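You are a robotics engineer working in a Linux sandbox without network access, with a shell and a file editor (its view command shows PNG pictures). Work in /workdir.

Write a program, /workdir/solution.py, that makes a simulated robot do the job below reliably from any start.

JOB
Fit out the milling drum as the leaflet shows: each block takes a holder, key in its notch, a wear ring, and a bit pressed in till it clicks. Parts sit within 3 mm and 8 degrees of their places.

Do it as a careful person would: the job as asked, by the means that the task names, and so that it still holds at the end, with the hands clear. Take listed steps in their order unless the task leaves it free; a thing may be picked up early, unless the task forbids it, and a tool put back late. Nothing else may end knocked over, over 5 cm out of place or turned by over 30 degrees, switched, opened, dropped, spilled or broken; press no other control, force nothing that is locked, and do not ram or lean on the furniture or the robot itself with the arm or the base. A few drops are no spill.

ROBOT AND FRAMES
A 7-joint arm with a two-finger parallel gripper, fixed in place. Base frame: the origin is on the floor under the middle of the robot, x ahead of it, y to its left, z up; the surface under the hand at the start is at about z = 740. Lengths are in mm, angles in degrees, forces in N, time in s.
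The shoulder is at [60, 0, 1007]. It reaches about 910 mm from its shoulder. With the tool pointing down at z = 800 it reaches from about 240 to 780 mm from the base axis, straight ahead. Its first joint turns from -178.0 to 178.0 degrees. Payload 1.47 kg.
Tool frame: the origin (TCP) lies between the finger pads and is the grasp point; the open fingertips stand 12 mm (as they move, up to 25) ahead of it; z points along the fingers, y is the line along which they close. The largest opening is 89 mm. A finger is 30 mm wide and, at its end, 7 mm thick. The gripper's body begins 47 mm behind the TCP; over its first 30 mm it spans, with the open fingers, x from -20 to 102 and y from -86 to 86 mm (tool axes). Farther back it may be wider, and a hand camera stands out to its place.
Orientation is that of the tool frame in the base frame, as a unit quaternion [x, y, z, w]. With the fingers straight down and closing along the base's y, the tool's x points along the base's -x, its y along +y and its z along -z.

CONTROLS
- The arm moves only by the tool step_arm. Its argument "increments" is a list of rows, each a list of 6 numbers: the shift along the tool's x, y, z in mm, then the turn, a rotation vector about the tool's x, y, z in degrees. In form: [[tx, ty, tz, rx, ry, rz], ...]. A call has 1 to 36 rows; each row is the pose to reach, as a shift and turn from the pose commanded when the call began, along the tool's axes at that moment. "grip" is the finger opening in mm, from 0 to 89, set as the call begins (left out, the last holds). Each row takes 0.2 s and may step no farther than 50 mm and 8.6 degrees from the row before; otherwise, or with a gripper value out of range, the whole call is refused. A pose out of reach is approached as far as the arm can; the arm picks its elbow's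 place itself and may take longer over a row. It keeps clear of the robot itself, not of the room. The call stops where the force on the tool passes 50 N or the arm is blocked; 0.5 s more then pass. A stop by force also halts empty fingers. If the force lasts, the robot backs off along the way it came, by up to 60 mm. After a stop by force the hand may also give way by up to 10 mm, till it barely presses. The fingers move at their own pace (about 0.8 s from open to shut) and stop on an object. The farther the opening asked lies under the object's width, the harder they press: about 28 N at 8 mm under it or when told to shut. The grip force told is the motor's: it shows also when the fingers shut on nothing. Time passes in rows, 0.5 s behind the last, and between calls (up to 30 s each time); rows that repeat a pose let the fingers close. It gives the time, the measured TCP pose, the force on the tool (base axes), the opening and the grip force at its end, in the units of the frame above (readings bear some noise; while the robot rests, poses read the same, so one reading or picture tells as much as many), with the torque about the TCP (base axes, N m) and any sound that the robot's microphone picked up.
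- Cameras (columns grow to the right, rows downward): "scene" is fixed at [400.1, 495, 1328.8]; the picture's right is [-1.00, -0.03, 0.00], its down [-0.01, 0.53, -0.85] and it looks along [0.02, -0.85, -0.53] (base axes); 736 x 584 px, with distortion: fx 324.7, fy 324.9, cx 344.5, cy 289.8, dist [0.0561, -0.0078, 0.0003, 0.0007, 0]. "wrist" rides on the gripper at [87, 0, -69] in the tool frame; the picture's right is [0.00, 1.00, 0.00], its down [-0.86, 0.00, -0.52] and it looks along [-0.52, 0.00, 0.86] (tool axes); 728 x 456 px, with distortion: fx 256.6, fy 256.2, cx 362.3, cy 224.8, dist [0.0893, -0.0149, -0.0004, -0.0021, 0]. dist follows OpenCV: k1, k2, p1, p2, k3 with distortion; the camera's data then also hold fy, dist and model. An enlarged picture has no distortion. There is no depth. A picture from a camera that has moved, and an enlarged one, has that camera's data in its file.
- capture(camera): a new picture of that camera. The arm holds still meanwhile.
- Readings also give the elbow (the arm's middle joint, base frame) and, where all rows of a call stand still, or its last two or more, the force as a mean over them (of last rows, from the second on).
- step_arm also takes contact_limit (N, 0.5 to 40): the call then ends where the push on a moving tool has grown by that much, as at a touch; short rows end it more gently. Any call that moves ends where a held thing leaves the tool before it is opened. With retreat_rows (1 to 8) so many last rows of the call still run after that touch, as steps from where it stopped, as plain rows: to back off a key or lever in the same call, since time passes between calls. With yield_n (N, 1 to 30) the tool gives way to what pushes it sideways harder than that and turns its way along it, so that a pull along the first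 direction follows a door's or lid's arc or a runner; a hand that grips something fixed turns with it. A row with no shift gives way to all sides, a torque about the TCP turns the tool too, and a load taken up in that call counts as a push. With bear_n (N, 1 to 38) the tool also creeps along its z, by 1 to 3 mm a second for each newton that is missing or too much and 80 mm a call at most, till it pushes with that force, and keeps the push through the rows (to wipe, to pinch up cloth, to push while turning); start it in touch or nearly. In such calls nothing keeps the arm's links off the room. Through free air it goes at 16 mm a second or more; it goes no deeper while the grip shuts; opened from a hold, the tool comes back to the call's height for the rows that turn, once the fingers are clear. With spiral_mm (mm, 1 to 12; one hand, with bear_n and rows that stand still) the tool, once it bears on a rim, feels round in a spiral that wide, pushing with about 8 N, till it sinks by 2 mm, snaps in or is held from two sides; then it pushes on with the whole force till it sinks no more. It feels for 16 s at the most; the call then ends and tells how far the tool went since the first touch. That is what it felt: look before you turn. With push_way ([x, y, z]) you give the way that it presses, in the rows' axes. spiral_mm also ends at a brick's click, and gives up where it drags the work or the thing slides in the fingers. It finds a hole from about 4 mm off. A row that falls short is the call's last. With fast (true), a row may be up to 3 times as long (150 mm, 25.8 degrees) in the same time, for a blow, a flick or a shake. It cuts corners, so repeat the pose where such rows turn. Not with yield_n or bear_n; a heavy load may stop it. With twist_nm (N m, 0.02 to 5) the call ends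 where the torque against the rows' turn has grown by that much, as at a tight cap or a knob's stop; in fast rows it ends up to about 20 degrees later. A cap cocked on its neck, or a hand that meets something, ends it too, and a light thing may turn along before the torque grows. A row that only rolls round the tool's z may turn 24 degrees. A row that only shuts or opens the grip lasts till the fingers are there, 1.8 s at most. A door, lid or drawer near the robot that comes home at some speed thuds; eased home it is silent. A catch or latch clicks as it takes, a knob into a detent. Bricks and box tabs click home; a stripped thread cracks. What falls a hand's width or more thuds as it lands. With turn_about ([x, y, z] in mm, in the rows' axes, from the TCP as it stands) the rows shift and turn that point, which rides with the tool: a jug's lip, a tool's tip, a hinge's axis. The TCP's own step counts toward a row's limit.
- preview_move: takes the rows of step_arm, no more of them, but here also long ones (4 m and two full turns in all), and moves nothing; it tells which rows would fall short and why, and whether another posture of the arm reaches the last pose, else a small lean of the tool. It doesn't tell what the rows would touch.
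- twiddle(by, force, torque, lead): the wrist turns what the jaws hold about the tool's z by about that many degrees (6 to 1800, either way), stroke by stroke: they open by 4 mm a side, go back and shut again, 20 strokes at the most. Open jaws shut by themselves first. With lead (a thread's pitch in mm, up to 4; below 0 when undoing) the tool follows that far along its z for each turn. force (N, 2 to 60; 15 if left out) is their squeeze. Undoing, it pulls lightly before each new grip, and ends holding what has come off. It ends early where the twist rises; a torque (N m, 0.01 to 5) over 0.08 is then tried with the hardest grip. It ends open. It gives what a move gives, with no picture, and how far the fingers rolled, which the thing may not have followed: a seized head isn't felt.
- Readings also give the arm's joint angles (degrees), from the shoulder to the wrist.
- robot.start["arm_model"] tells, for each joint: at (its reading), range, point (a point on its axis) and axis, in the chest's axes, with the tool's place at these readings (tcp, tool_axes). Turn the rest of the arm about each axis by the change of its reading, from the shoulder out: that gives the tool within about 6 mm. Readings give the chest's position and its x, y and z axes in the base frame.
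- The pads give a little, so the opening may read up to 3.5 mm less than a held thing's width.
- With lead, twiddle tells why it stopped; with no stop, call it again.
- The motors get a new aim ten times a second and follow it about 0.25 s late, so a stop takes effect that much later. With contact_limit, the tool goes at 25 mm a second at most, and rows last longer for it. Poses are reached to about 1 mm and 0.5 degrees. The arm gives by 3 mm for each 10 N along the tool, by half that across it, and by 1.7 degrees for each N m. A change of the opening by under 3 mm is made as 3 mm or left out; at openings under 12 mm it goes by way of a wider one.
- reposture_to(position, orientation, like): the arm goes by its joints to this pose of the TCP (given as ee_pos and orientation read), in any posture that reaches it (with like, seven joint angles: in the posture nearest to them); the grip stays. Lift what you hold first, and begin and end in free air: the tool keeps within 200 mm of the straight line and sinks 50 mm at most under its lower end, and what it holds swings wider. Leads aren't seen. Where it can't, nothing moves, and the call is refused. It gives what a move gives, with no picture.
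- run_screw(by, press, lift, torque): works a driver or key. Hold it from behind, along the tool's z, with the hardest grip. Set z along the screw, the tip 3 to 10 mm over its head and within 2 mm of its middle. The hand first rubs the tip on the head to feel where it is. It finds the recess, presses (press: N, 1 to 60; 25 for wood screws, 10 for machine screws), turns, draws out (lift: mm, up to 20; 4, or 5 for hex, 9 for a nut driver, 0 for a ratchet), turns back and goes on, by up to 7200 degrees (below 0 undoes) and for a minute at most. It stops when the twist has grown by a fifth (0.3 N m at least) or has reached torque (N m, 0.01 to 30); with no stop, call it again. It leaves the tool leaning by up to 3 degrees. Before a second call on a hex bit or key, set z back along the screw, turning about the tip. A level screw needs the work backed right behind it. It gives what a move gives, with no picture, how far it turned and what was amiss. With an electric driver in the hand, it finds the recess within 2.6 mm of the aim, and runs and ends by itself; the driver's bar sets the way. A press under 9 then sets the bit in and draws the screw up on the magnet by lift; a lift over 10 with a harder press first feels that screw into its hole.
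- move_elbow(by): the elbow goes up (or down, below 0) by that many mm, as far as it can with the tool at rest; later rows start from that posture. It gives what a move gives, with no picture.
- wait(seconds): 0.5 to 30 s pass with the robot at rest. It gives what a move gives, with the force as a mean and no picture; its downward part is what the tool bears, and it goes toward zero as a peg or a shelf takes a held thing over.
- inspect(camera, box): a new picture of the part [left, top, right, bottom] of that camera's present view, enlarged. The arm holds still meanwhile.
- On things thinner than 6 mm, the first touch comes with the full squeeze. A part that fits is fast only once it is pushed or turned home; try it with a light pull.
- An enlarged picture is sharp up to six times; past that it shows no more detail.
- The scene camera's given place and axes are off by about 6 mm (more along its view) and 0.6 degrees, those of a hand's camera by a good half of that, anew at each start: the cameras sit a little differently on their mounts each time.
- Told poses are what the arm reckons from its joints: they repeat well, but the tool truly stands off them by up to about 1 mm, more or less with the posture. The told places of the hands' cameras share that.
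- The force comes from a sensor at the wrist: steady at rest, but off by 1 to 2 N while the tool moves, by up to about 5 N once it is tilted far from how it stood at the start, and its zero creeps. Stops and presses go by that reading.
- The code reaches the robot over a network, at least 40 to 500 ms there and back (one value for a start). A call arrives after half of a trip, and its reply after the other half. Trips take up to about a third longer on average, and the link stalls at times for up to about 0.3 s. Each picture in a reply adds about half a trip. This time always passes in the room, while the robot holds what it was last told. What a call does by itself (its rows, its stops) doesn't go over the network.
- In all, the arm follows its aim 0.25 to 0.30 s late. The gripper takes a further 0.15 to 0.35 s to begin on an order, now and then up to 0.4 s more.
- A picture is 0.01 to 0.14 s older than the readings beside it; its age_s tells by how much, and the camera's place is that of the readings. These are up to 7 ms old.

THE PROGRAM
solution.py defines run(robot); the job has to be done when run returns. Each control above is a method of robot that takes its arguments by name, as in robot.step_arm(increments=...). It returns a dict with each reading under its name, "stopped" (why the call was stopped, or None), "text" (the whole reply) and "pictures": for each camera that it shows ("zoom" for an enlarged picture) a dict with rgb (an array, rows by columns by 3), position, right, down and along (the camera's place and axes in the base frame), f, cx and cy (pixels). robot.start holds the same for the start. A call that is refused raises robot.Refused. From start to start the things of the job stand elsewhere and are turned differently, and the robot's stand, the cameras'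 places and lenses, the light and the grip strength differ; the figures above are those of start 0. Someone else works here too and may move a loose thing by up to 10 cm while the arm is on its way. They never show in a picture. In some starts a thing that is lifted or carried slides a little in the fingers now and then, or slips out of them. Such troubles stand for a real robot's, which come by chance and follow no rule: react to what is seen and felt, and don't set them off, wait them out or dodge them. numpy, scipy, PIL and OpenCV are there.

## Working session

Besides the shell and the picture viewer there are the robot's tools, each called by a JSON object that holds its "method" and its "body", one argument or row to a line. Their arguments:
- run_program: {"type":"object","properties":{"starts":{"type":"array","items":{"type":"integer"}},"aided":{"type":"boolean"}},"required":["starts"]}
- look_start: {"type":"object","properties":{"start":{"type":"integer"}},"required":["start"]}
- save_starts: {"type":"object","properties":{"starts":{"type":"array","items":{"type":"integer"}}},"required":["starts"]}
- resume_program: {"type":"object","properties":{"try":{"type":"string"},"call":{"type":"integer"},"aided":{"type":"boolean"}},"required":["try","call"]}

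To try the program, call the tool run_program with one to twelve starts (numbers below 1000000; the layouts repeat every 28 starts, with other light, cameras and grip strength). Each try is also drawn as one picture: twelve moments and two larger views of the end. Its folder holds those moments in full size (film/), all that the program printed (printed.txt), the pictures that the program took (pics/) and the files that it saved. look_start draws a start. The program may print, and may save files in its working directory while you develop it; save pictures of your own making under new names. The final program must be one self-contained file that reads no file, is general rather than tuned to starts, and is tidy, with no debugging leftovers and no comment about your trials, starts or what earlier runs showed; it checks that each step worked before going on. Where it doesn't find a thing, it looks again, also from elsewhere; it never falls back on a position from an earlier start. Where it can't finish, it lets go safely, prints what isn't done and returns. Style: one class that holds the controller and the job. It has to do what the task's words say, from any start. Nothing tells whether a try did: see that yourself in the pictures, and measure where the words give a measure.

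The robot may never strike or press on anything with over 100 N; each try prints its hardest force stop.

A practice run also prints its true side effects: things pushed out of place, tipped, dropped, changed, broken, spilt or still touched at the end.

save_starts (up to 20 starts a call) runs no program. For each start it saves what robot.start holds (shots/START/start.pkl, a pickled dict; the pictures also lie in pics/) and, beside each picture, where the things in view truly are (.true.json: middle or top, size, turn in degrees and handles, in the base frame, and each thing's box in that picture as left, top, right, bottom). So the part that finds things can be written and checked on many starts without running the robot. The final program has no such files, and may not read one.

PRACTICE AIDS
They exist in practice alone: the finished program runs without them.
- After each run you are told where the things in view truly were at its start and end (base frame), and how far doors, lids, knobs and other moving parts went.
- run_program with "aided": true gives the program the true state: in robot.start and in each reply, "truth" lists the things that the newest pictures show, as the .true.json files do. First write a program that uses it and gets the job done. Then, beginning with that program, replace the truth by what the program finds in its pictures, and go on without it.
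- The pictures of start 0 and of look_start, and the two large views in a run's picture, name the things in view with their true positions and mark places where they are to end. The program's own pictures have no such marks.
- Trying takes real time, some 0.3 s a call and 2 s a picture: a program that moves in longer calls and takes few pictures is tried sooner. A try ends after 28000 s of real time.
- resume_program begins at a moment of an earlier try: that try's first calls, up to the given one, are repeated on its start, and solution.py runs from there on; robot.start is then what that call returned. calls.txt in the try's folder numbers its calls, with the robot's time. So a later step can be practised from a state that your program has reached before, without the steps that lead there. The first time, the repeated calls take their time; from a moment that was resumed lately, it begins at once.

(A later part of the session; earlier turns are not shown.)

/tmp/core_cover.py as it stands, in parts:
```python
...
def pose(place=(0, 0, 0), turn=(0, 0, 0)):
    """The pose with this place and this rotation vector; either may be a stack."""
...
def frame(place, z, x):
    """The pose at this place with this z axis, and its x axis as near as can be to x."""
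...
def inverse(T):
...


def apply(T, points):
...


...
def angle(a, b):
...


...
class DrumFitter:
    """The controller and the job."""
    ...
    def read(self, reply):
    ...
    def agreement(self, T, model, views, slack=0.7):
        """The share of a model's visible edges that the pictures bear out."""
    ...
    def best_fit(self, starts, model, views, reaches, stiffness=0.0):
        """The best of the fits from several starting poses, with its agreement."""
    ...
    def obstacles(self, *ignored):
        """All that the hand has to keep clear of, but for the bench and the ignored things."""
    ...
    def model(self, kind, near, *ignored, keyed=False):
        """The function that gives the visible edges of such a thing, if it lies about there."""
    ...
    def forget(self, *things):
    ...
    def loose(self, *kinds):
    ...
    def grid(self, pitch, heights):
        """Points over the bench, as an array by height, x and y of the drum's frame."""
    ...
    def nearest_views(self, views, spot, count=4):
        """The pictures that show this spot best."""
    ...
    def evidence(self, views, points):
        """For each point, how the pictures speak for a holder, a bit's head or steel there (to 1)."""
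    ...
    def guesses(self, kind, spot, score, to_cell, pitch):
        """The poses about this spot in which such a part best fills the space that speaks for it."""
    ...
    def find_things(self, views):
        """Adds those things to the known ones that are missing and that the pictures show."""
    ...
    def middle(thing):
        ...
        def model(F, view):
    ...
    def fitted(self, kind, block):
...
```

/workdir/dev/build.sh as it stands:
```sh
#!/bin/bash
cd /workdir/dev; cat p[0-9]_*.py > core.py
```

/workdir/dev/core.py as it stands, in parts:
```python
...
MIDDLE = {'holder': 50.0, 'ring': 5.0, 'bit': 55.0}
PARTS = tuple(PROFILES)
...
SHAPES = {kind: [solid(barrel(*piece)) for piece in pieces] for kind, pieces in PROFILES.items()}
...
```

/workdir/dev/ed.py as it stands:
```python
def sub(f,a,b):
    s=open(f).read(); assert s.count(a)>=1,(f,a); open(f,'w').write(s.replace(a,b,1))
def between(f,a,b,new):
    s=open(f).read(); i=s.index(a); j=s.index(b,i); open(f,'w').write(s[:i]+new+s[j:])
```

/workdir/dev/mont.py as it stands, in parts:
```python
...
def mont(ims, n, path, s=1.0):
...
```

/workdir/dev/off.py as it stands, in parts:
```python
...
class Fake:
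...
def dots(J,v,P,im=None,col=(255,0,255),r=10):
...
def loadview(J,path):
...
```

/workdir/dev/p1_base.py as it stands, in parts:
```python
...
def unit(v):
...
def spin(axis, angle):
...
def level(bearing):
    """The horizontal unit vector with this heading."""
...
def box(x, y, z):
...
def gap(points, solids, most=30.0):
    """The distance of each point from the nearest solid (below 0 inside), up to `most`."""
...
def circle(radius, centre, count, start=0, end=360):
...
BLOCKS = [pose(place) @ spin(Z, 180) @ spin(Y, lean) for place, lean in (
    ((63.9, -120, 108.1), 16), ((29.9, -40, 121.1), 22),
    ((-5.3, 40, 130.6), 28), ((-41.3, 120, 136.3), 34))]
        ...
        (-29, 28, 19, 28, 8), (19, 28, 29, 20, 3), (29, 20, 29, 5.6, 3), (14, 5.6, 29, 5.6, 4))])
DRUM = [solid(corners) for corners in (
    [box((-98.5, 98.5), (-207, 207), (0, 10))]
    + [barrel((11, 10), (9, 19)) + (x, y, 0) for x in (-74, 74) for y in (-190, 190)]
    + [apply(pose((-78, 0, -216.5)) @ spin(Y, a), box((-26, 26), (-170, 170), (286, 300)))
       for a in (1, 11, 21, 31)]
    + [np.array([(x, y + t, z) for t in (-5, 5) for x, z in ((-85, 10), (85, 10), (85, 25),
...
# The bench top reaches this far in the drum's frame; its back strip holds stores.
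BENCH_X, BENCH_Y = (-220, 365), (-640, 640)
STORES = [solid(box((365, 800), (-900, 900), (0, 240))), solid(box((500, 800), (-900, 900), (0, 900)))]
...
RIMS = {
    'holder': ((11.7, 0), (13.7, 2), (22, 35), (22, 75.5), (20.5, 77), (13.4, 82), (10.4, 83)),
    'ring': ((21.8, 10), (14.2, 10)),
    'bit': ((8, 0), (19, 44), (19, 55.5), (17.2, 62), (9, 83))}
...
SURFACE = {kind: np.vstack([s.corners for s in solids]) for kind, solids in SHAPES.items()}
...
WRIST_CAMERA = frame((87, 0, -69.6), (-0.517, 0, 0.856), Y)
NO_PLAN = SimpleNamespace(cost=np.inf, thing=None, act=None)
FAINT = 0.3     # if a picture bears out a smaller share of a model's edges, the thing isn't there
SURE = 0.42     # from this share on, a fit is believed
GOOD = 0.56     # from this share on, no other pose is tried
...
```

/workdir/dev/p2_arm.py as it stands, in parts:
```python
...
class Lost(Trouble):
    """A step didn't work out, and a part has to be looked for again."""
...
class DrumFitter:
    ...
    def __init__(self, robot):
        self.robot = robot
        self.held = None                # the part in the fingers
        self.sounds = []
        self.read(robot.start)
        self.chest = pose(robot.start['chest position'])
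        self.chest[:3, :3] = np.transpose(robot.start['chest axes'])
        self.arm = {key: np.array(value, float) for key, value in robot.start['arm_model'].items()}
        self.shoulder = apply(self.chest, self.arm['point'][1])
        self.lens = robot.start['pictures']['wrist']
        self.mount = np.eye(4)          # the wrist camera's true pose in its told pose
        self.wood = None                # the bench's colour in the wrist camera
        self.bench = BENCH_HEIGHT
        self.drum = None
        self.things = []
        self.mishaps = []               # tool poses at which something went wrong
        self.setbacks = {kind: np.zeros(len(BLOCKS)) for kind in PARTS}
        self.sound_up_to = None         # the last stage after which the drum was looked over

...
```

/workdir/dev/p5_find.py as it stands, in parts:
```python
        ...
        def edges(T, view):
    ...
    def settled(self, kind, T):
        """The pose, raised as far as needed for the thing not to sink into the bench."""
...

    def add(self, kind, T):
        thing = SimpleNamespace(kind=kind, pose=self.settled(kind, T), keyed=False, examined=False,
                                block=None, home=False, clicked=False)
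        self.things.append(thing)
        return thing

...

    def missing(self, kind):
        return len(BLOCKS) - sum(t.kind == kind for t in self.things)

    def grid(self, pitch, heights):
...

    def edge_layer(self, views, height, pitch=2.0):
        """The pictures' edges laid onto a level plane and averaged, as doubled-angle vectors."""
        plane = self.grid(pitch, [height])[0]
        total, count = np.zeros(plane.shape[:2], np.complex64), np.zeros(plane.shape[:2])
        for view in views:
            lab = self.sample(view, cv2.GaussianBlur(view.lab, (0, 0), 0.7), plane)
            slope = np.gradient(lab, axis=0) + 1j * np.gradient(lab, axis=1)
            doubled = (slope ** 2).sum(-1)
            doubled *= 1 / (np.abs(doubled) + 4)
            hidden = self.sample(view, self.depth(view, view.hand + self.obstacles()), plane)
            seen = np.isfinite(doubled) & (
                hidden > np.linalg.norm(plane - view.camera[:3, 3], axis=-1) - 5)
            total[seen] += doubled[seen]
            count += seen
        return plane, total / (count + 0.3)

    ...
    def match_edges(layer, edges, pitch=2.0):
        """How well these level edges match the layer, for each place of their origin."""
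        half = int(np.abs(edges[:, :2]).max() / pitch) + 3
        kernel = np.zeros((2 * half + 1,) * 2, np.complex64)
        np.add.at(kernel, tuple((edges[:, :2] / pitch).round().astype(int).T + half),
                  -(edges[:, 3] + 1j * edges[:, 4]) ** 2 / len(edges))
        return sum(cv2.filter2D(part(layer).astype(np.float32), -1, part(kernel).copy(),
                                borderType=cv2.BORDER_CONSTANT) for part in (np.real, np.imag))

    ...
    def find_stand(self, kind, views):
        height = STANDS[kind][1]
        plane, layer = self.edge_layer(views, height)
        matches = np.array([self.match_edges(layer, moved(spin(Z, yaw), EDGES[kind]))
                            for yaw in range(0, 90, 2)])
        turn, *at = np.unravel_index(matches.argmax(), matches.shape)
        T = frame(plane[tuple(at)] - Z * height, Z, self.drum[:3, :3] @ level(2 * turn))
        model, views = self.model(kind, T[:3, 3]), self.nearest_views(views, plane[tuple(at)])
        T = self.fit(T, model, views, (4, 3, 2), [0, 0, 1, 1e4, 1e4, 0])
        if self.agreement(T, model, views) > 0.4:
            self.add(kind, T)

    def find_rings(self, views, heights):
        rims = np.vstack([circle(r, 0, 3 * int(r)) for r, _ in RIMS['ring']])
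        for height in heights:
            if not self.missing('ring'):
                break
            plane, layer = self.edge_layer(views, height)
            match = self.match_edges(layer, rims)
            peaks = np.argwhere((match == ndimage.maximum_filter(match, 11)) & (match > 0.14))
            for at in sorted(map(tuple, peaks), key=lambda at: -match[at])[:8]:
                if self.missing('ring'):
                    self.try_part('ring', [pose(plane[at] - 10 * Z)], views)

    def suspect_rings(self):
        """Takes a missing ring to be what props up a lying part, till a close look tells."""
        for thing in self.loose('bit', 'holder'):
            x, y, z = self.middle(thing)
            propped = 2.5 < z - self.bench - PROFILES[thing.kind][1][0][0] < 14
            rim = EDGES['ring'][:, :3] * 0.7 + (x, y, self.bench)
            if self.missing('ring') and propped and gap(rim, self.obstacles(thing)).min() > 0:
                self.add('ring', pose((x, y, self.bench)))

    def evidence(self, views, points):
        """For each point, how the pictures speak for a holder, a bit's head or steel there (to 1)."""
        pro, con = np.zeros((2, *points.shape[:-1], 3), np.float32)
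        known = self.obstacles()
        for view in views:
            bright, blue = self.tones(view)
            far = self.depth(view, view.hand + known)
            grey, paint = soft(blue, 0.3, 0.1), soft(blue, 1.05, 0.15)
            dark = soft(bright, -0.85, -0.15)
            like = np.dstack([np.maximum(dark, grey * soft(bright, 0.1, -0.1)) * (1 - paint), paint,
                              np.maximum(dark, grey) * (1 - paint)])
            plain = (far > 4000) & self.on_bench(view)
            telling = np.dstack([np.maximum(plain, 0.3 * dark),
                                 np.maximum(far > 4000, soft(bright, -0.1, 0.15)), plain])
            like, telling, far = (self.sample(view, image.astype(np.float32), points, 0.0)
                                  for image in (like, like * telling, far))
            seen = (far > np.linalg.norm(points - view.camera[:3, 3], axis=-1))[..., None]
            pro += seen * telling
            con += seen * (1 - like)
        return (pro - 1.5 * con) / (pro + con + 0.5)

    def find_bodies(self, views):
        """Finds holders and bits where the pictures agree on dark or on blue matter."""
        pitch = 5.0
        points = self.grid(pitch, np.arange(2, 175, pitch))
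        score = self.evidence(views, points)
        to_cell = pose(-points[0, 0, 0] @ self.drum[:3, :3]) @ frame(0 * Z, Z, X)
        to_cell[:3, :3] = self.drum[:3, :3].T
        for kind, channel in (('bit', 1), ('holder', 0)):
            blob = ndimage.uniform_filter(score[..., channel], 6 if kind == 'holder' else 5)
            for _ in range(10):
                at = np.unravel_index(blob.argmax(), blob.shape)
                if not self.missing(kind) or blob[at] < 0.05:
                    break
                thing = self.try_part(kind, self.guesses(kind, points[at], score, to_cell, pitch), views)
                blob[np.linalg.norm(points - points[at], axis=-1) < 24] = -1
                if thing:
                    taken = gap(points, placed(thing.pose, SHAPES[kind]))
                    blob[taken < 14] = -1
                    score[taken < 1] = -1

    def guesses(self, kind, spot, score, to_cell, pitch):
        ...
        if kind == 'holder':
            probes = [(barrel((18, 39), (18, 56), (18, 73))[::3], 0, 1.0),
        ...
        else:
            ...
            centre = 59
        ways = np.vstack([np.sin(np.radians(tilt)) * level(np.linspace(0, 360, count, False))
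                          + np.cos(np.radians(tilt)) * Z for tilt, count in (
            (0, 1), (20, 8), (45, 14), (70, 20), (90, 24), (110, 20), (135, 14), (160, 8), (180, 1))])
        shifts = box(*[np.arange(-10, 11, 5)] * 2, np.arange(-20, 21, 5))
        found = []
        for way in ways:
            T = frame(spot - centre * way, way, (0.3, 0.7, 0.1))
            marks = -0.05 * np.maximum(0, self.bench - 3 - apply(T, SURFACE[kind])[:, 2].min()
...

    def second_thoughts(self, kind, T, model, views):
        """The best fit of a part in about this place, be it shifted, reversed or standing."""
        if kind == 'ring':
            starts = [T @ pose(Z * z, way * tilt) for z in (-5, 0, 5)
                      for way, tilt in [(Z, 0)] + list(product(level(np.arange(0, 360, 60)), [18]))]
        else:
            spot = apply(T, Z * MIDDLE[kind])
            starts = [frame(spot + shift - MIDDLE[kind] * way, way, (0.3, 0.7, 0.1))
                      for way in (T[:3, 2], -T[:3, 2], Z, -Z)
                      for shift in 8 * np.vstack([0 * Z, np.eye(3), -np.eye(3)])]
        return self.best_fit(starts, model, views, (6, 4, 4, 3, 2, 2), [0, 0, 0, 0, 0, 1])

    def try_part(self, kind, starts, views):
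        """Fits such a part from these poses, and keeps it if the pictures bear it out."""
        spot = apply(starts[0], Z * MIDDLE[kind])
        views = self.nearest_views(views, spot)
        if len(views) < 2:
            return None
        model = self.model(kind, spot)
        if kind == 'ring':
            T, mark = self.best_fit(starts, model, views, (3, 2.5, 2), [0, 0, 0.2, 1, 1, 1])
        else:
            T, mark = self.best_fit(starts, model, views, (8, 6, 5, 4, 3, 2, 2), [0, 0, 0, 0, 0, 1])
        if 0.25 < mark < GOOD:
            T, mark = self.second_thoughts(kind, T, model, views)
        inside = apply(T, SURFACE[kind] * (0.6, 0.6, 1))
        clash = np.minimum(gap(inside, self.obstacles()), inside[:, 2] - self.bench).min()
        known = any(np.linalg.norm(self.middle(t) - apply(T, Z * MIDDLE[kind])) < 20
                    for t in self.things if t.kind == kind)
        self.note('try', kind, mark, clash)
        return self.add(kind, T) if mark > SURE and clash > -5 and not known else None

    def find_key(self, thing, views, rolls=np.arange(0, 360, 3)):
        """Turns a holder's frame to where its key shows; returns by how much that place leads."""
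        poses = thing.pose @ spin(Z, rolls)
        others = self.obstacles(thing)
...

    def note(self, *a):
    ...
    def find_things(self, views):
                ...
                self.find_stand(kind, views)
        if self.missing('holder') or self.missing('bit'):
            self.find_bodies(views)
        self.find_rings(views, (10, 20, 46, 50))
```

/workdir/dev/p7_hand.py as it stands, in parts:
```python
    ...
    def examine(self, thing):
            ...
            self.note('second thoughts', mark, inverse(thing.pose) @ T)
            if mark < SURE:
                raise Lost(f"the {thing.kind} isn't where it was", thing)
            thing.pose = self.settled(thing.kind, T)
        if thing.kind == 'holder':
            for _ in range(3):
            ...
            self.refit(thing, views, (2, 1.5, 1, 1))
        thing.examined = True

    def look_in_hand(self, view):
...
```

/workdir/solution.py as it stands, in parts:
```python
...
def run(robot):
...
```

View /workdir/view/a.png

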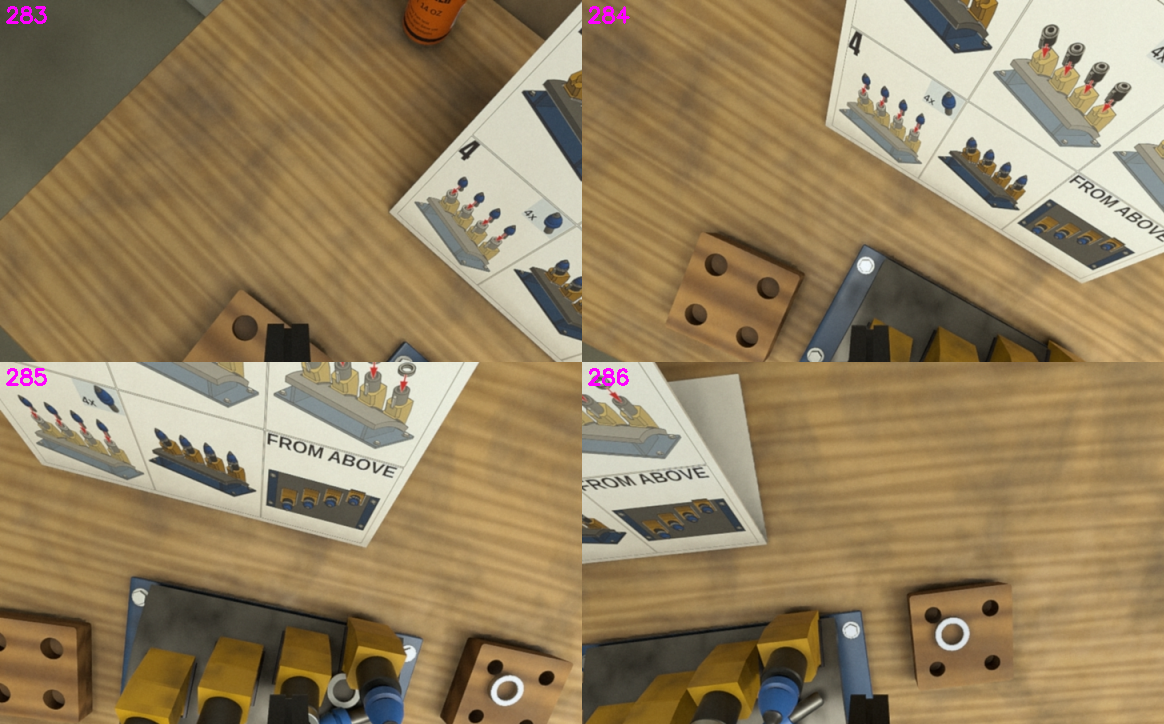

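```bash
cd /workdir/dev; python3 vv.py 024_start6 2 0.8 278 279 280 281
```

```text
(no output)
```

View /workdir/view/a.png

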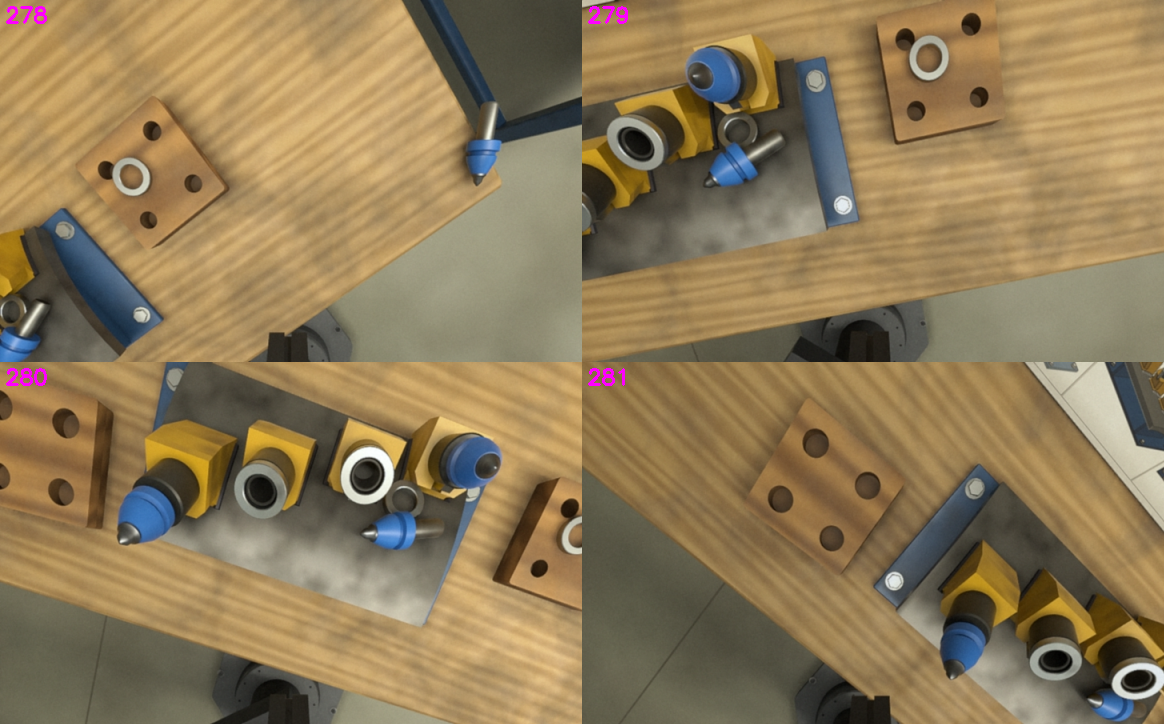

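```bash
cd /workdir/dev; cat > t23.py <<'E'
from off import *
import dbg
def load(run,ks):
    n=int(run.split('start')[1]); J=DrumFitter(Fake(n)); f=lambda k:f'/workdir/runs/{run}/v{k:03d}.pkl'
    d=pickle.load(open(f(ks[-1]),'rb')); J.mount=d['mount']; J.drum=d['drum']; J.bench=J.drum[2,3]; J.things=d['things']
    J.note=lambda *a: print('  ',*map(dbg.fmt,a))
    return J,[loadview(J,f(k)) for k in ks]
def show(J):
    for t in J.things: print(t.kind,t.block,J.middle(t).round() if t.kind in PARTS else t.pose[:3,3].round(),round(angle(t.pose[:3,2],Z)))
if __name__=='__main__':
    J,vs=load('024_start6',range(278,288))
    J.forget(*J.loose(*SHAPES)); J.forget(J.fitted('ring',0),J.fitted('ring',3))
    old=J.try_part
    def tp(kind,starts,views):
        print(kind,apply(starts[0],Z*MIDDLE[kind]).round(),len(J.nearest_views(views,apply(starts[0],Z*MIDDLE[kind]))),end=''); return old(kind,starts,views)
    J.try_part=tp
    t=time.time(); J.find_things(vs); print(time.time()-t); show(J)
E
python3 t23.py
```

```text
bit [928. 152. 917.] 0bit [912. 158. 927.] 1bit [ 660. -117.  851.] 1bit [896. 123. 897.] 1bit [366. 369. 855.] 4   try bit 0.41 -6.70
bit [924. 162. 909.] 1bit [ 653. -104.  871.] 1bit [919. 157. 909.] 1bit [641. -95. 905.] 1bit [929. 176. 927.] 0ring [496. 374. 745.] 0ring [237. 646. 745.] 4   try ring 0.45 -20.80
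ring [391. 267. 745.] 0ring [124. 532. 745.] 0ring [155. 620. 745.] 4   try ring 0.16 2.59
ring [128. 593. 745.] 4   try ring 0.17 -3.15
ring [115. 577. 745.] 4   try ring 0.16 -1.07
ring [262. 620. 745.] 0ring [234. 646. 755.] 4   try ring 0.24 -0.23
ring [392. 266. 755.] 2   try ring 0.23 -0.53
ring [121. 526. 755.] 2   try ring 0.43 -3.56
ring [501. 372. 755.] 4   try ring 0.21 -2.98
ring [482. 402. 755.] 0ring [152. 614. 755.] 4   try ring 0.19 7.09
ring [131. 590. 755.] 4   try ring 0.19 5.47
ring [262. 617. 755.] 0ring [580. 271. 781.] 4   try ring 0.76 -0.61
9.423760414123535
holder 2 [274. 473. 884.] 28
holder 0 [438. 412. 863.] 16
holder 3 [191. 502. 889.] 34
holder 1 [356. 442. 875.] 22
ring 1 [348. 434. 905.] 22
ring 2 [263. 462. 912.] 28
bit 3 [172. 484. 927.] 34
bit 0 [429. 402. 909.] 16
leaflet None [375. 683. 740.] 0
holder stand None [ 45. 643. 740.] 0
bit stand None [583. 252. 740.] 0
ring None [119. 525. 760.] 38
ring None [580. 271. 785.] 0
```

```bash
cd /workdir/dev; cat > t24.py <<'E'
from t23 import *
J,vs=load('024_start6',range(278,288))
J.forget(*J.loose(*PARTS)); J.forget(J.fitted('ring',0),J.fitted('ring',3))
pitch=5.0
points=J.grid(pitch,np.arange(2,175,pitch)); score=J.evidence(vs,points)
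to_cell = pose(-points[0, 0, 0] @ J.drum[:3, :3]) @ frame(0 * Z, Z, X); to_cell[:3, :3] = J.drum[:3, :3].T
blob=ndimage.uniform_filter(score[...,1],5)
d=np.linalg.norm(points[0,...,:2]-(372,372),axis=-1); i,j=np.unravel_index(d.argmin(),d.shape)
for k in range(14,30): print(points[k,i,j,2].round(),score[k,i-3:i+4,j-3:j+4,1].max().round(2),blob[k,i-3:i+4,j-3:j+4].max().round(2))
spot=np.array([366,369,855.])
nv=J.nearest_views(vs,spot); m=J.model('bit',spot)
print([ [k+278 for k,v in enumerate(vs) if v is w][0] for w in nv])
for T in J.guesses('bit',spot,score,to_cell,pitch):
    F,mark=J.best_fit([T],m,nv,(8,6,5,4,3,2,2),[0,0,0,0,0,1]); print(apply(T,Z*55).round(),T[:3,2].round(2),'->',apply(F,Z*55).round(),F[:3,2].round(2),mark)
d=pickle.load(open('/workdir/runs/024_start6/v241.pkl','rb'))
for t in d['things']:
    if t.kind=='bit' and t.block is None: print(J.middle(t).round(),t.pose[:3,2].round(2),J.agreement(t.pose,m,nv))
E
python3 t24.py
```

```text
812.0 0.0 -0.1
817.0 0.64 -0.14
822.0 0.26 -0.11
827.0 0.71 -0.04
832.0 0.73 0.07
837.0 0.75 0.26
842.0 0.81 0.39
847.0 0.82 0.44
852.0 0.87 0.45
857.0 0.87 0.39
862.0 0.83 0.28
867.0 0.85 0.14
872.0 0.75 0.03
877.0 0.72 -0.11
882.0 0.72 -0.2
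887.0 0.77 -0.32
[280, 279, 281, 278]
[364. 372. 858.] [ 0.44  0.55 -0.71] -> [367. 372. 856.] [ 0.51  0.5  -0.69] 0.22284019559285037
[360. 373. 841.] [0.24 0.24 0.94] -> [362. 378. 843.] [0.14 0.11 0.98] 0.2938840504235055
[363. 372. 856.] [ 0.76  0.55 -0.34] -> [365. 372. 852.] [ 0.75  0.55 -0.38] 0.22638969137470202
[366. 365. 856.] [ 0.    0.94 -0.34] -> [364. 368. 857.] [-0.05  0.97 -0.24] 0.21934746459928253
[365. 366. 847.] [0.16 0.69 0.71] -> [362. 368. 848.] [0.18 0.68 0.71] 0.22447088466817747
[367. 373. 836.] [-0.24  0.24  0.94] -> [371. 376. 844.] [-0.46  0.08  0.88] 0.3792693416287375
[357. 369. 861.] [ 0.94  0.   -0.34] -> [358. 372. 858.] [ 0.88  0.13 -0.45] 0.21679112854067878
[366. 374. 841.] [0. 0. 1.] -> [371. 377. 842.] [-0.18  0.04  0.98] 0.3260736785019881
[366. 374. 869.] [ 0.  0. -1.] -> [366. 378. 855.] [-0.05  0.01 -1.  ] 0.3265436132778286
[639.  23. 759.] [-0.21  0.98  0.02] 0.051352459259090696
```

```bash
cd /workdir/dev; cat > e1.py <<'E'
from ed import *
f='p5_find.py'
sub(f,"""    def add(self, kind, T):
        thing = SimpleNamespace(kind=kind, pose=self.settled(kind, T), keyed=False, examined=False,
                                block=None, home=False, clicked=False)
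""","""    def add(self, kind, T, mark=0.0):
        thing = SimpleNamespace(kind=kind, pose=self.settled(kind, T), mark=mark, keyed=False,
                                examined=False, block=None, home=False, clicked=False)
""")
sub(f,"""    def missing(self, kind):
        return len(BLOCKS) - sum(t.kind == kind for t in self.things)
""","""    def missing(self, kind, least=0.0):
        \"\"\"How many parts of this kind aren't known, or not borne out by this share of edges.\"\"\"
        return len(BLOCKS) - sum(t.kind == kind and t.mark >= least for t in self.things)
""")
sub(f,"""    def edge_layer(self, views, height, pitch=2.0):
        \"\"\"The pictures' edges laid onto a level plane and averaged, as doubled-angle vectors.\"\"\"
        plane = self.grid(pitch, [height])[0]
""","""    def edge_layer(self, views, plane):
        \"\"\"The pictures' edges laid onto a plane's grid and averaged, as doubled-angle vectors.\"\"\"
""")
sub(f,"return plane, total / (count + 0.3)","return total / (count + 0.3) * (count > 1)")
sub(f,"How well these level edges match","How well these flat edges match")
sub(f,"""        plane, layer = self.edge_layer(views, height)
        matches""","""        plane = self.grid(2, [height])[0]
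        layer = self.edge_layer(views, plane)
        matches""")
between(f,"    def find_rings(","    def suspect_rings",'''    def find_rings(self, views):
        """Finds rings on the bench, on each other, on the stands and on the drum's shell."""
        rims = np.vstack([circle(r, 0, 3 * int(r)) for r, _ in RIMS['ring']])
        patch = np.moveaxis(np.mgrid[-60:61:2, -200:201:2, 10:11][..., 0], 0, -1)
        planes = [*self.grid(2, (10, 20, 46, 50, 30))] + [apply(self.drum @ T, patch) for T in SHELL]
        for plane in planes:
            if self.missing('ring', GOOD) <= 0:
                break
            up = unit(np.cross(plane[1, 0] - plane[0, 0], plane[0, 1] - plane[0, 0]))
            match = self.match_edges(self.edge_layer(views, plane), rims)
            peaks = np.argwhere((match == ndimage.maximum_filter(match, 11)) & (match > 0.14))
            for at in sorted(map(tuple, peaks), key=lambda at: -match[at])[:8]:
                if self.missing('ring', GOOD) > 0:
                    self.try_part('ring', [frame(plane[at] - 10 * up, up, X)], views)

''')
sub(f,"""        pro, con = np.zeros((2, *points.shape[:-1], 3), np.float32)
""","""        pro, con, count = np.zeros((3, *points.shape[:-1], 3), np.float32)
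""")
sub(f,"""            con += seen * (1 - like)
        return (pro - 1.5 * con) / (pro + con + 0.5)""","""            con += seen * (1 - like)
            count += seen
        return (pro * (count > 1) - 1.5 * con) / (pro + con + 0.5)""")
sub(f,"if not self.missing(kind) or blob[at] < 0.05:","if self.missing(kind, GOOD) <= 0 or blob[at] < 0.05:")
between(f,"    def second_thoughts(","    def find_key",'''    def second_thoughts(self, kind, T, model, views):
        """The best fit of a part in about this place, be it shifted, reversed, lying or standing."""
        if kind == 'ring':
            leans = [0 * Z, *18 * level(np.arange(0, 360, 60)), *40 * level(np.arange(0, 360, 45))]
            starts = [T @ pose(Z * z, lean) for z in (-5, 0, 5) for lean in leans]
        else:
            guesses = [*product((T[:3, 2], -T[:3, 2], Z, -Z), 8 * np.array([0 * Z, X, Y, Z, -X, -Y, -Z])),
                       *product(level(np.arange(0, 360, 24)), (0 * Z, -8 * Z))]
            starts = [frame(apply(T, Z * MIDDLE[kind]) + shift - MIDDLE[kind] * way, way, (0.3, 0.7, 0.1))
                      for way, shift in guesses]
        return self.best_fit(starts, model, views, (6, 4, 4, 3, 2, 2), [0, 0, 0, 0, 0, 1])

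    def try_part(self, kind, starts, views):
        """Fits such a part from these poses, and keeps it if the pictures bear it out."""
        spot = apply(starts[0], Z * MIDDLE[kind])
        views = self.nearest_views(views, spot)
        if len(views) < 2:
            return None
        model = self.model(kind, spot)
        if kind == 'ring':
            T, mark = self.best_fit(starts, model, views, (3, 2.5, 2), [0, 0, 0.2, 1, 1, 1])
        else:
            T, mark = self.best_fit(starts, model, views, (8, 6, 5, 4, 3, 2, 2), [0, 0, 0, 0, 0, 1])
        if 0.22 < mark < GOOD:
            T, mark = self.second_thoughts(kind, T, model, views)
        spot, inside = apply(T, Z * MIDDLE[kind]), apply(T, SURFACE[kind] * (0.6, 0.6, 1))
        clash = np.minimum(gap(inside, self.obstacles()), inside[:, 2] - self.bench).min()
        known = any(np.linalg.norm(self.middle(t) - spot) < 20 for t in self.things if t.kind == kind)
        refuted = any(np.linalg.norm(other - spot) < 20 for other in self.refuted[kind])
        self.note('try', kind, mark, clash)
        if mark > (GOOD if refuted else SURE) and clash > -5 and not known:
            return self.add(kind, T, mark)
        return None

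''')
between(f,"        if self.missing('holder') or self.missing('bit'):","self.find_rings(views, (10, 20, 46, 50))","""        if self.missing('holder', GOOD) > 0 or self.missing('bit', GOOD) > 0:
            self.find_bodies(views)
        """)
sub(f,"self.find_rings(views, (10, 20, 46, 50))","""self.find_rings(views)
        for kind in PARTS:
            surplus = max(0, -self.missing(kind))
            self.forget(*sorted(self.loose(kind), key=lambda t: t.mark)[:surplus])""")
f='p1_base.py'
sub(f,"DRUM = [solid","SHELL = [pose((-78, 0, -216.5)) @ spin(Y, lean) @ pose(300 * Z) for lean in (1, 11, 21, 31)]\nDRUM = [solid")
sub(f,"""    + [apply(pose((-78, 0, -216.5)) @ spin(Y, a), box((-26, 26), (-170, 170), (286, 300)))
       for a in (1, 11, 21, 31)]""","""    + [apply(T, box((-26, 26), (-170, 170), (-14, 0))) for T in SHELL]""")
sub(f,"(-640, 640)","(-650, 650)")
f='p2_arm.py'
sub(f,"        self.setbacks =","        self.refuted = {kind: [] for kind in PARTS}     # spots where a close look found no part\n        self.setbacks =")
f='p7_hand.py'
sub(f,"""            if mark < SURE:
                raise Lost(f"the {thing.kind} isn't where it was", thing)
""","""            if mark < SURE:
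                self.refuted[thing.kind].append(self.middle(thing))
                raise Lost(f"the {thing.kind} isn't where it was", thing)
""")
sub(f,"        thing.examined = True\n","        thing.examined, thing.mark = True, 1.0\n")
E
python3 e1.py; ./build.sh
cat >> off.py <<'E'
def upgrade(J):
    for t in J.things:
        if not hasattr(t,'mark'): t.mark=1.0
    return J
E
sed -i "s/J.things=d\['things'\]$/J.things=d['things']; upgrade(J)/" t23.py; python3 t23.py
```

```text
bit [366. 369. 855.] 4   try bit 0.41 -6.70
bit [ 667. -125.  836.] 1ring [496. 374. 745.] 0ring [235. 647. 745.] 4   try ring 0.47 -22.84
ring [124. 532. 745.] 0ring [387. 260. 745.] 2   try ring 0.19 -0.57
ring [155. 620. 745.] 4   try ring 0.16 2.59
ring [128. 593. 745.] 4   try ring 0.17 -3.15
ring [115. 577. 745.] 4   try ring 0.16 -1.07
ring [586. 327. 745.] 4   try ring 0.45 -19.42
ring [234. 646. 755.] 4   try ring 0.35 -4.37
ring [392. 266. 755.] 2   try ring 0.36 -6.88
ring [505. 377. 755.] 4   try ring 0.35 -9.91
ring [121. 535. 755.] 2   try ring 0.45 -9.97
ring [152. 614. 755.] 4   try ring 0.19 7.09
ring [131. 590. 755.] 4   try ring 0.19 5.47
ring [582. 326. 755.] 4   try ring 0.45 -18.49
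ring [482. 402. 755.] 0ring [580. 271. 781.] 4   try ring 0.76 -0.61
ring [ -5. 641. 781.] 3   try ring 0.46 -17.81
ring [ 54. 590. 781.] 4   try ring 0.19 -3.10
ring [ 43. 694. 781.] 4   try ring 0.56 -17.23
ring [100. 644. 781.] 4   try ring 0.19 -3.00
ring [553. 303. 781.] 4   try ring 0.22 -1.79
ring [534. 261. 781.] 4   try ring 0.13 -2.67
ring [645. 248. 781.] 4   try ring 0.21 -7.32
ring [580. 271. 785.] 4   try ring 0.76 -0.60
ring [ -4. 639. 785.] 3   try ring 0.33 -4.41
ring [ 57. 593. 785.] 4   try ring 0.22 3.40
ring [ 41. 693. 785.] 4   try ring 0.55 -17.66
ring [379. 485. 785.] 0ring [553. 303. 785.] 4   try ring 0.47 -1.72
ring [104. 645. 785.] 4   try ring 0.14 5.53
ring [126. 313. 785.] 2   try ring 0.16 30.00
ring [231. 643. 765.] 4   try ring 0.38 -4.58
ring [389. 257. 765.] 3   try ring 0.21 -1.56
ring [120. 536. 765.] 3   try ring 0.45 -4.96
ring [504. 369. 765.] 4   try ring 0.21 4.56
ring [485. 399. 765.] 0ring [584. 323. 765.] 4   try ring 0.43 -16.39
ring [223. 206. 765.] 2   try ring 0.21 19.92
ring [258. 622. 765.] 0ring [361. 288. 829.] 2   try ring 0.13 -0.33
ring [200. 450. 829.] 3   try ring 0.10 -0.03
ring [374. 373. 828.] 4   try ring 0.33 -6.63
ring [224. 429. 829.] 3   try ring 0.11 -1.85
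ring [268. 385. 829.] 3   try ring 0.10 -0.67
ring [398. 400. 815.] 4   try ring 0.60 -1.36
19.83754825592041
holder 2 [274. 473. 884.] 28
holder 0 [438. 412. 863.] 16
holder 3 [191. 502. 889.] 34
holder 1 [356. 442. 875.] 22
ring 1 [348. 434. 905.] 22
ring 2 [263. 462. 912.] 28
bit 3 [172. 484. 927.] 34
bit 0 [429. 402. 909.] 16
leaflet None [375. 683. 740.] 0
holder stand None [ 45. 643. 740.] 0
bit stand None [583. 252. 740.] 0
ring None [580. 271. 785.] 0
ring None [397. 401. 812.] 12
```

```bash
cd /workdir/dev; cat > t24.py <<'E'
from t23 import *
J,vs=load('024_start6',range(278,288))
J.forget(*J.loose(*PARTS)); J.forget(J.fitted('ring',0),J.fitted('ring',3))
for k in range(236,280):
    d=pickle.load(open(f'/workdir/runs/024_start6/v{k}.pkl','rb'))
    c=[t for t in d['things'] if t.kind=='bit' and t.block is None and np.linalg.norm(J.middle(t)-(377,374,837))<30]
    if c: break
T=c[0].pose; print(k,J.middle(c[0]),T[:3,2])
spot=np.array([366,369,855.])
nv=J.nearest_views(vs,spot); m=J.model('bit',spot)
print([J.agreement(T,m,[v]) for v in nv],J.agreement(T,m,nv))
F,mark=J.best_fit([T],m,nv,(6, 4, 4, 3, 2, 2),[0,0,0,0,0,1]); print(mark,inverse(T)@F)
mont([dots(J,v,m(T,v),r=14) for v in nv],2,'/workdir/view/a.png')
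E
python3 t24.py
```

```text
Traceback (most recent call last):
  File "/workdir/dev/t24.py", line 8, in <module>
    T=c[0].pose; print(k,J.middle(c[0]),T[:3,2])
      ~^^^
IndexError: list index out of range
```

View /workdir/view/a.png

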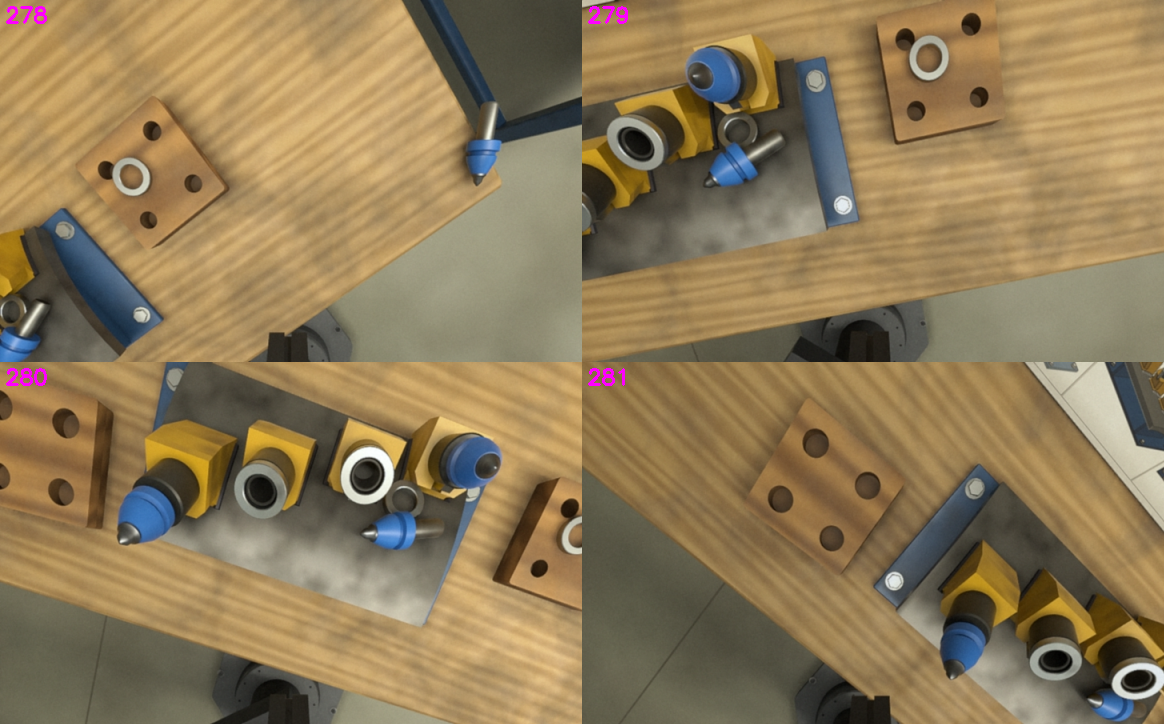

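```bash
cd /workdir/dev; sed -i 's/range(236,280)/range(219,297)/' t24.py; python3 t24.py
```

```text
Traceback (most recent call last):
  File "/workdir/dev/t24.py", line 8, in <module>
    T=c[0].pose; print(k,J.middle(c[0]),T[:3,2])
      ~^^^
IndexError: list index out of range
```

```bash
cd /workdir/dev; cat > t24.py <<'E'
from t23 import *
import itertools
J,vs=load('024_start6',range(278,288))
J.forget(*J.loose(*PARTS)); J.forget(J.fitted('ring',0),J.fitted('ring',3))
spot=np.array([366,369,855.])
nv=J.nearest_views(vs,spot); m=J.model('bit',spot)
c=np.array([377,374,837.])
R=[]
for b in range(0,360,15):
    T=frame(c-55*level(b),level(b),Z)
    F,mark=J.best_fit([T],m,nv,(6, 4, 4, 3, 2, 2),[0,0,0,0,0,1]); R.append((mark,b,F))
R.sort(key=lambda r:-r[0])
for mark,b,F in R[:5]: print(mark,b,apply(F,55*Z).round(),F[:3,2].round(2))
T=R[0][2]
print([J.agreement(T,m,[v]) for v in nv],J.agreement(T,m,nv))
mont([dots(J,v,m(T,v),r=14) for v in nv],2,'/workdir/view/a.png')
E
python3 t24.py
```

```text
0.6596025811308299 150 [371. 377. 840.] [-0.89  0.34  0.31]
0.33443883049683526 165 [375. 375. 840.] [-0.95  0.28  0.1 ]
0.3260677054222763 330 [379. 373. 838.] [ 0.86 -0.51 -0.11]
0.29145737755354073 345 [379. 374. 839.] [ 0.96 -0.28 -0.07]
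0.2890524013360879 135 [377. 375. 834.] [-0.74  0.68 -0.03]
[np.float64(0.7413433579317247), np.float64(0.6638255826889528), np.float64(0.4470559480365287), np.float64(0.6007485918303981)] 0.6596025811308299
```

```bash
cd /workdir/dev; cat > e1.py <<'E'
from ed import *
f='p5_find.py'
between(f,"        ways = np.vstack([np.sin(","        shifts = box(","")
sub(f,"        for way in ways:\n            T = frame(spot - centre","        for way in ALL_WAYS:\n            T = frame(spot - centre")
sub(f,"*product(level(np.arange(0, 360, 24)), (0 * Z, -8 * Z))]","*product(ALL_WAYS, [-3 * Z])]")
sub(f,"be it shifted, reversed, lying or standing","be it shifted or turned any way")
f='p1_base.py'
sub(f,"NO_PLAN =","""ALL_WAYS = np.vstack([(spin(Z, np.linspace(0, 360, count, False)) @ spin(Y, tilt))[:, :3, 2]
                      for tilt, count in ((0, 1), (20, 8), (45, 14), (70, 20), (90, 24), (110, 20),
                                          (135, 14), (160, 8), (180, 1))])
NO_PLAN =""")
E
python3 e1.py; ./build.sh; python3 t23.py | grep -v "^ring \["
cat > t25.py <<'E'
"""regression of the finder on the first surveys of recorded runs"""
from t23 import *
import re
for run in sys.argv[1:]:
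    k=int(re.search(r'v(\d+)\] found',open(f'/workdir/runs/{run}/log.txt').read())[1])
    J,vs=load(run,range(3,k+1)); old=pickle.load(open(f'/workdir/runs/{run}/v{k+1:03d}.pkl','rb'))['things']; J.things=[]
    log=[]; J.note=lambda *a: log.append(a)
    t=time.time(); J.find_things(vs[-10:]+vs[:-10]); J.suspect_rings(); t=time.time()-t
    out=[]
    for o in old:
        if o.kind in PARTS:
            n=min([t for t in J.things if t.kind==o.kind],key=lambda t:np.linalg.norm(J.middle(t)-J.middle(o)))
            if np.linalg.norm(J.middle(n)-J.middle(o))>3 or angle(n.pose[:3,2],o.pose[:3,2])>10: out.append((o.kind,J.middle(o).round(),J.middle(n).round()))
    print(run,f'{t:.0f}s',len(log),[J.missing(k) for k in PARTS],'min marks',[round(min(t.mark for t in J.things if t.kind==k),2) for k in PARTS],out,
          'doubt',[(a[1],round(a[2],2),round(a[3])) for a in log if SURE<a[2]<GOOD and a[3]>-5],flush=True)
E
(python3 t25.py 023_start{1,2,31,4,46,55,6,7} > /tmp/a.txt 2>&1 &  python3 t25.py 022_start{18,20,27,3} 021_start9 020_start{0,11} > /tmp/b.txt 2>&1; wait); cat /tmp/a.txt /tmp/b.txt | sed 's/np.float64//g'
```

```text
bit [366. 369. 855.] 4   try bit 0.66 4.26
bit [ 667. -125.  836.] 1ring [496. 374. 745.] 0ring [235. 647. 745.] 4   try ring 0.47 -22.84
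21.859841108322144
holder 2 [274. 473. 884.] 28
holder 0 [438. 412. 863.] 16
holder 3 [191. 502. 889.] 34
holder 1 [356. 442. 875.] 22
ring 1 [348. 434. 905.] 22
ring 2 [263. 462. 912.] 28
bit 3 [172. 484. 927.] 34
bit 0 [429. 402. 909.] 16
leaflet None [375. 683. 740.] 0
holder stand None [ 45. 643. 740.] 0
bit stand None [583. 252. 740.] 0
bit None [371. 377. 840.] 72
ring None [580. 271. 785.] 0
ring None [397. 400. 812.] 12
023_start1 14s 12 [np.int64(0), np.int64(0), np.int64(0)] min marks [(0.68), (0.85), (0.69)] [] doubt []
023_start2 15s 12 [np.int64(0), np.int64(0), np.int64(0)] min marks [(0.65), (0.88), (0.7)] [] doubt []
023_start31 29s 55 [np.int64(0), np.int64(0), np.int64(0)] min marks [(0.57), 0.0, (0.66)] [] doubt [('ring', (0.5), -5), ('ring', (0.52), 0), ('ring', (0.51), 3)]
023_start4 13s 12 [np.int64(0), np.int64(0), np.int64(0)] min marks [(0.64), (0.86), (0.73)] [] doubt []
023_start46 19s 14 [np.int64(0), np.int64(0), np.int64(0)] min marks [(0.59), (0.6), (0.72)] [('holder', array([395., 350., 800.]), array([395., 350., 810.])), ('holder', array([395., 349., 801.]), array([395., 350., 810.])), ('ring', array([ 347., -145.,  750.]), array([ 483., -148.,  745.]))] doubt []
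023_start55 13s 12 [np.int64(0), np.int64(0), np.int64(0)] min marks [(0.59), (0.84), (0.72)] [] doubt []
023_start6 40s 55 [np.int64(0), np.int64(0), np.int64(0)] min marks [(0.58), (0.43), (0.62)] [] doubt [('ring', (0.43), -2), ('ring', (0.42), -4), ('ring', (0.43), -4)]
023_start7 12s 12 [np.int64(0), np.int64(0), np.int64(0)] min marks [(0.57), (0.8), (0.66)] [] doubt []
022_start18 39s 58 [np.int64(0), np.int64(0), np.int64(0)] min marks [(0.61), 0.0, (0.68)] [('ring', array([ 346., -146.,  754.]), array([ 342., -147.,  745.]))] doubt [('ring', (0.49), -4), ('ring', (0.51), 2), ('ring', (0.55), 3)]
022_start20 47s 20 [np.int64(0), np.int64(0), np.int64(0)] min marks [(0.54), (0.71), (0.5)] [] doubt [('bit', (0.55), 4), ('bit', (0.52), 1), ('bit', (0.5), 1), ('holder', (0.56), 0), ('holder', (0.54), 0)]
022_start27 27s 18 [np.int64(0), np.int64(0), np.int64(0)] min marks [(0.53), (0.81), (0.71)] [('holder', array([407., 365., 769.]), array([405., 355., 771.]))] doubt [('holder', (0.53), 10)]
022_start3 13s 13 [np.int64(0), np.int64(0), np.int64(0)] min marks [(0.57), (0.72), (0.65)] [] doubt []
021_start9 12s 12 [np.int64(0), np.int64(0), np.int64(0)] min marks [(0.58), (0.82), (0.63)] [] doubt []
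020_start0 17s 12 [np.int64(0), np.int64(0), np.int64(0)] min marks [(0.62), (0.87), (0.7)] [] doubt []
020_start11 26s 18 [np.int64(0), np.int64(0), np.int64(0)] min marks [(0.52), (0.72), (0.67)] [] doubt [('holder', (0.52), 5)]
```

```bash
cd /workdir/dev; cat > t26.py <<'E'
from t23 import *
import re
for run in sys.argv[1:]:
    k=int(re.search(r'v(\d+)\] found',open(f'/workdir/runs/{run}/log.txt').read())[1])
    J,vs=load(run,range(3,k+1)); J.things=[]; J.note=lambda *a:0
    vs=vs[-10:]+vs[:-10]
    add=J.add
    def ad(kind,T,mark=0):
        if kind=='ring' and mark<0.7:
            nv=J.nearest_views(vs,T[:3,3]); m=J.model(kind,T[:3,3])
            print(run,round(mark,2),apply(T,5*Z).round(),round(angle(T[:3,2],Z)),[len(m(T,v)) for v in nv],'near',[(t.kind,np.linalg.norm(J.middle(t)-T[:3,3]).round()) for t in J.things if t.kind in PARTS and np.linalg.norm(J.middle(t)-T[:3,3])<60],apply(inverse(J.drum),T[:3,3]).round())
        return add(kind,T,mark)
    J.add=ad
    J.find_things(vs)
E
(python3 t26.py 023_start{31,46} > /tmp/a.txt 2>&1 &  python3 t26.py 022_start18 023_start6 > /tmp/b.txt 2>&1; wait); cat /tmp/a.txt /tmp/b.txt | sed 's/np.float64//g'
```

```text
023_start46 0.6 [594. 415. 771.] 8 [15, 15, 16, 16] near [('holder', (24.0))] [105. 266.  26.]
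023_start6 0.43 [169. 697. 749.] 27 [14, 15, 13, 20] near [('holder', (46.0))] [ 74. 271.   5.]
023_start6 0.42 [498. 380. 750.] 48 [] near [] [  77. -182.    7.]
023_start6 0.43 [473. 278. 760.] 47 [39, 39, 41, 40] near [('bit', (8.0))] [ -14. -238.   17.]
```

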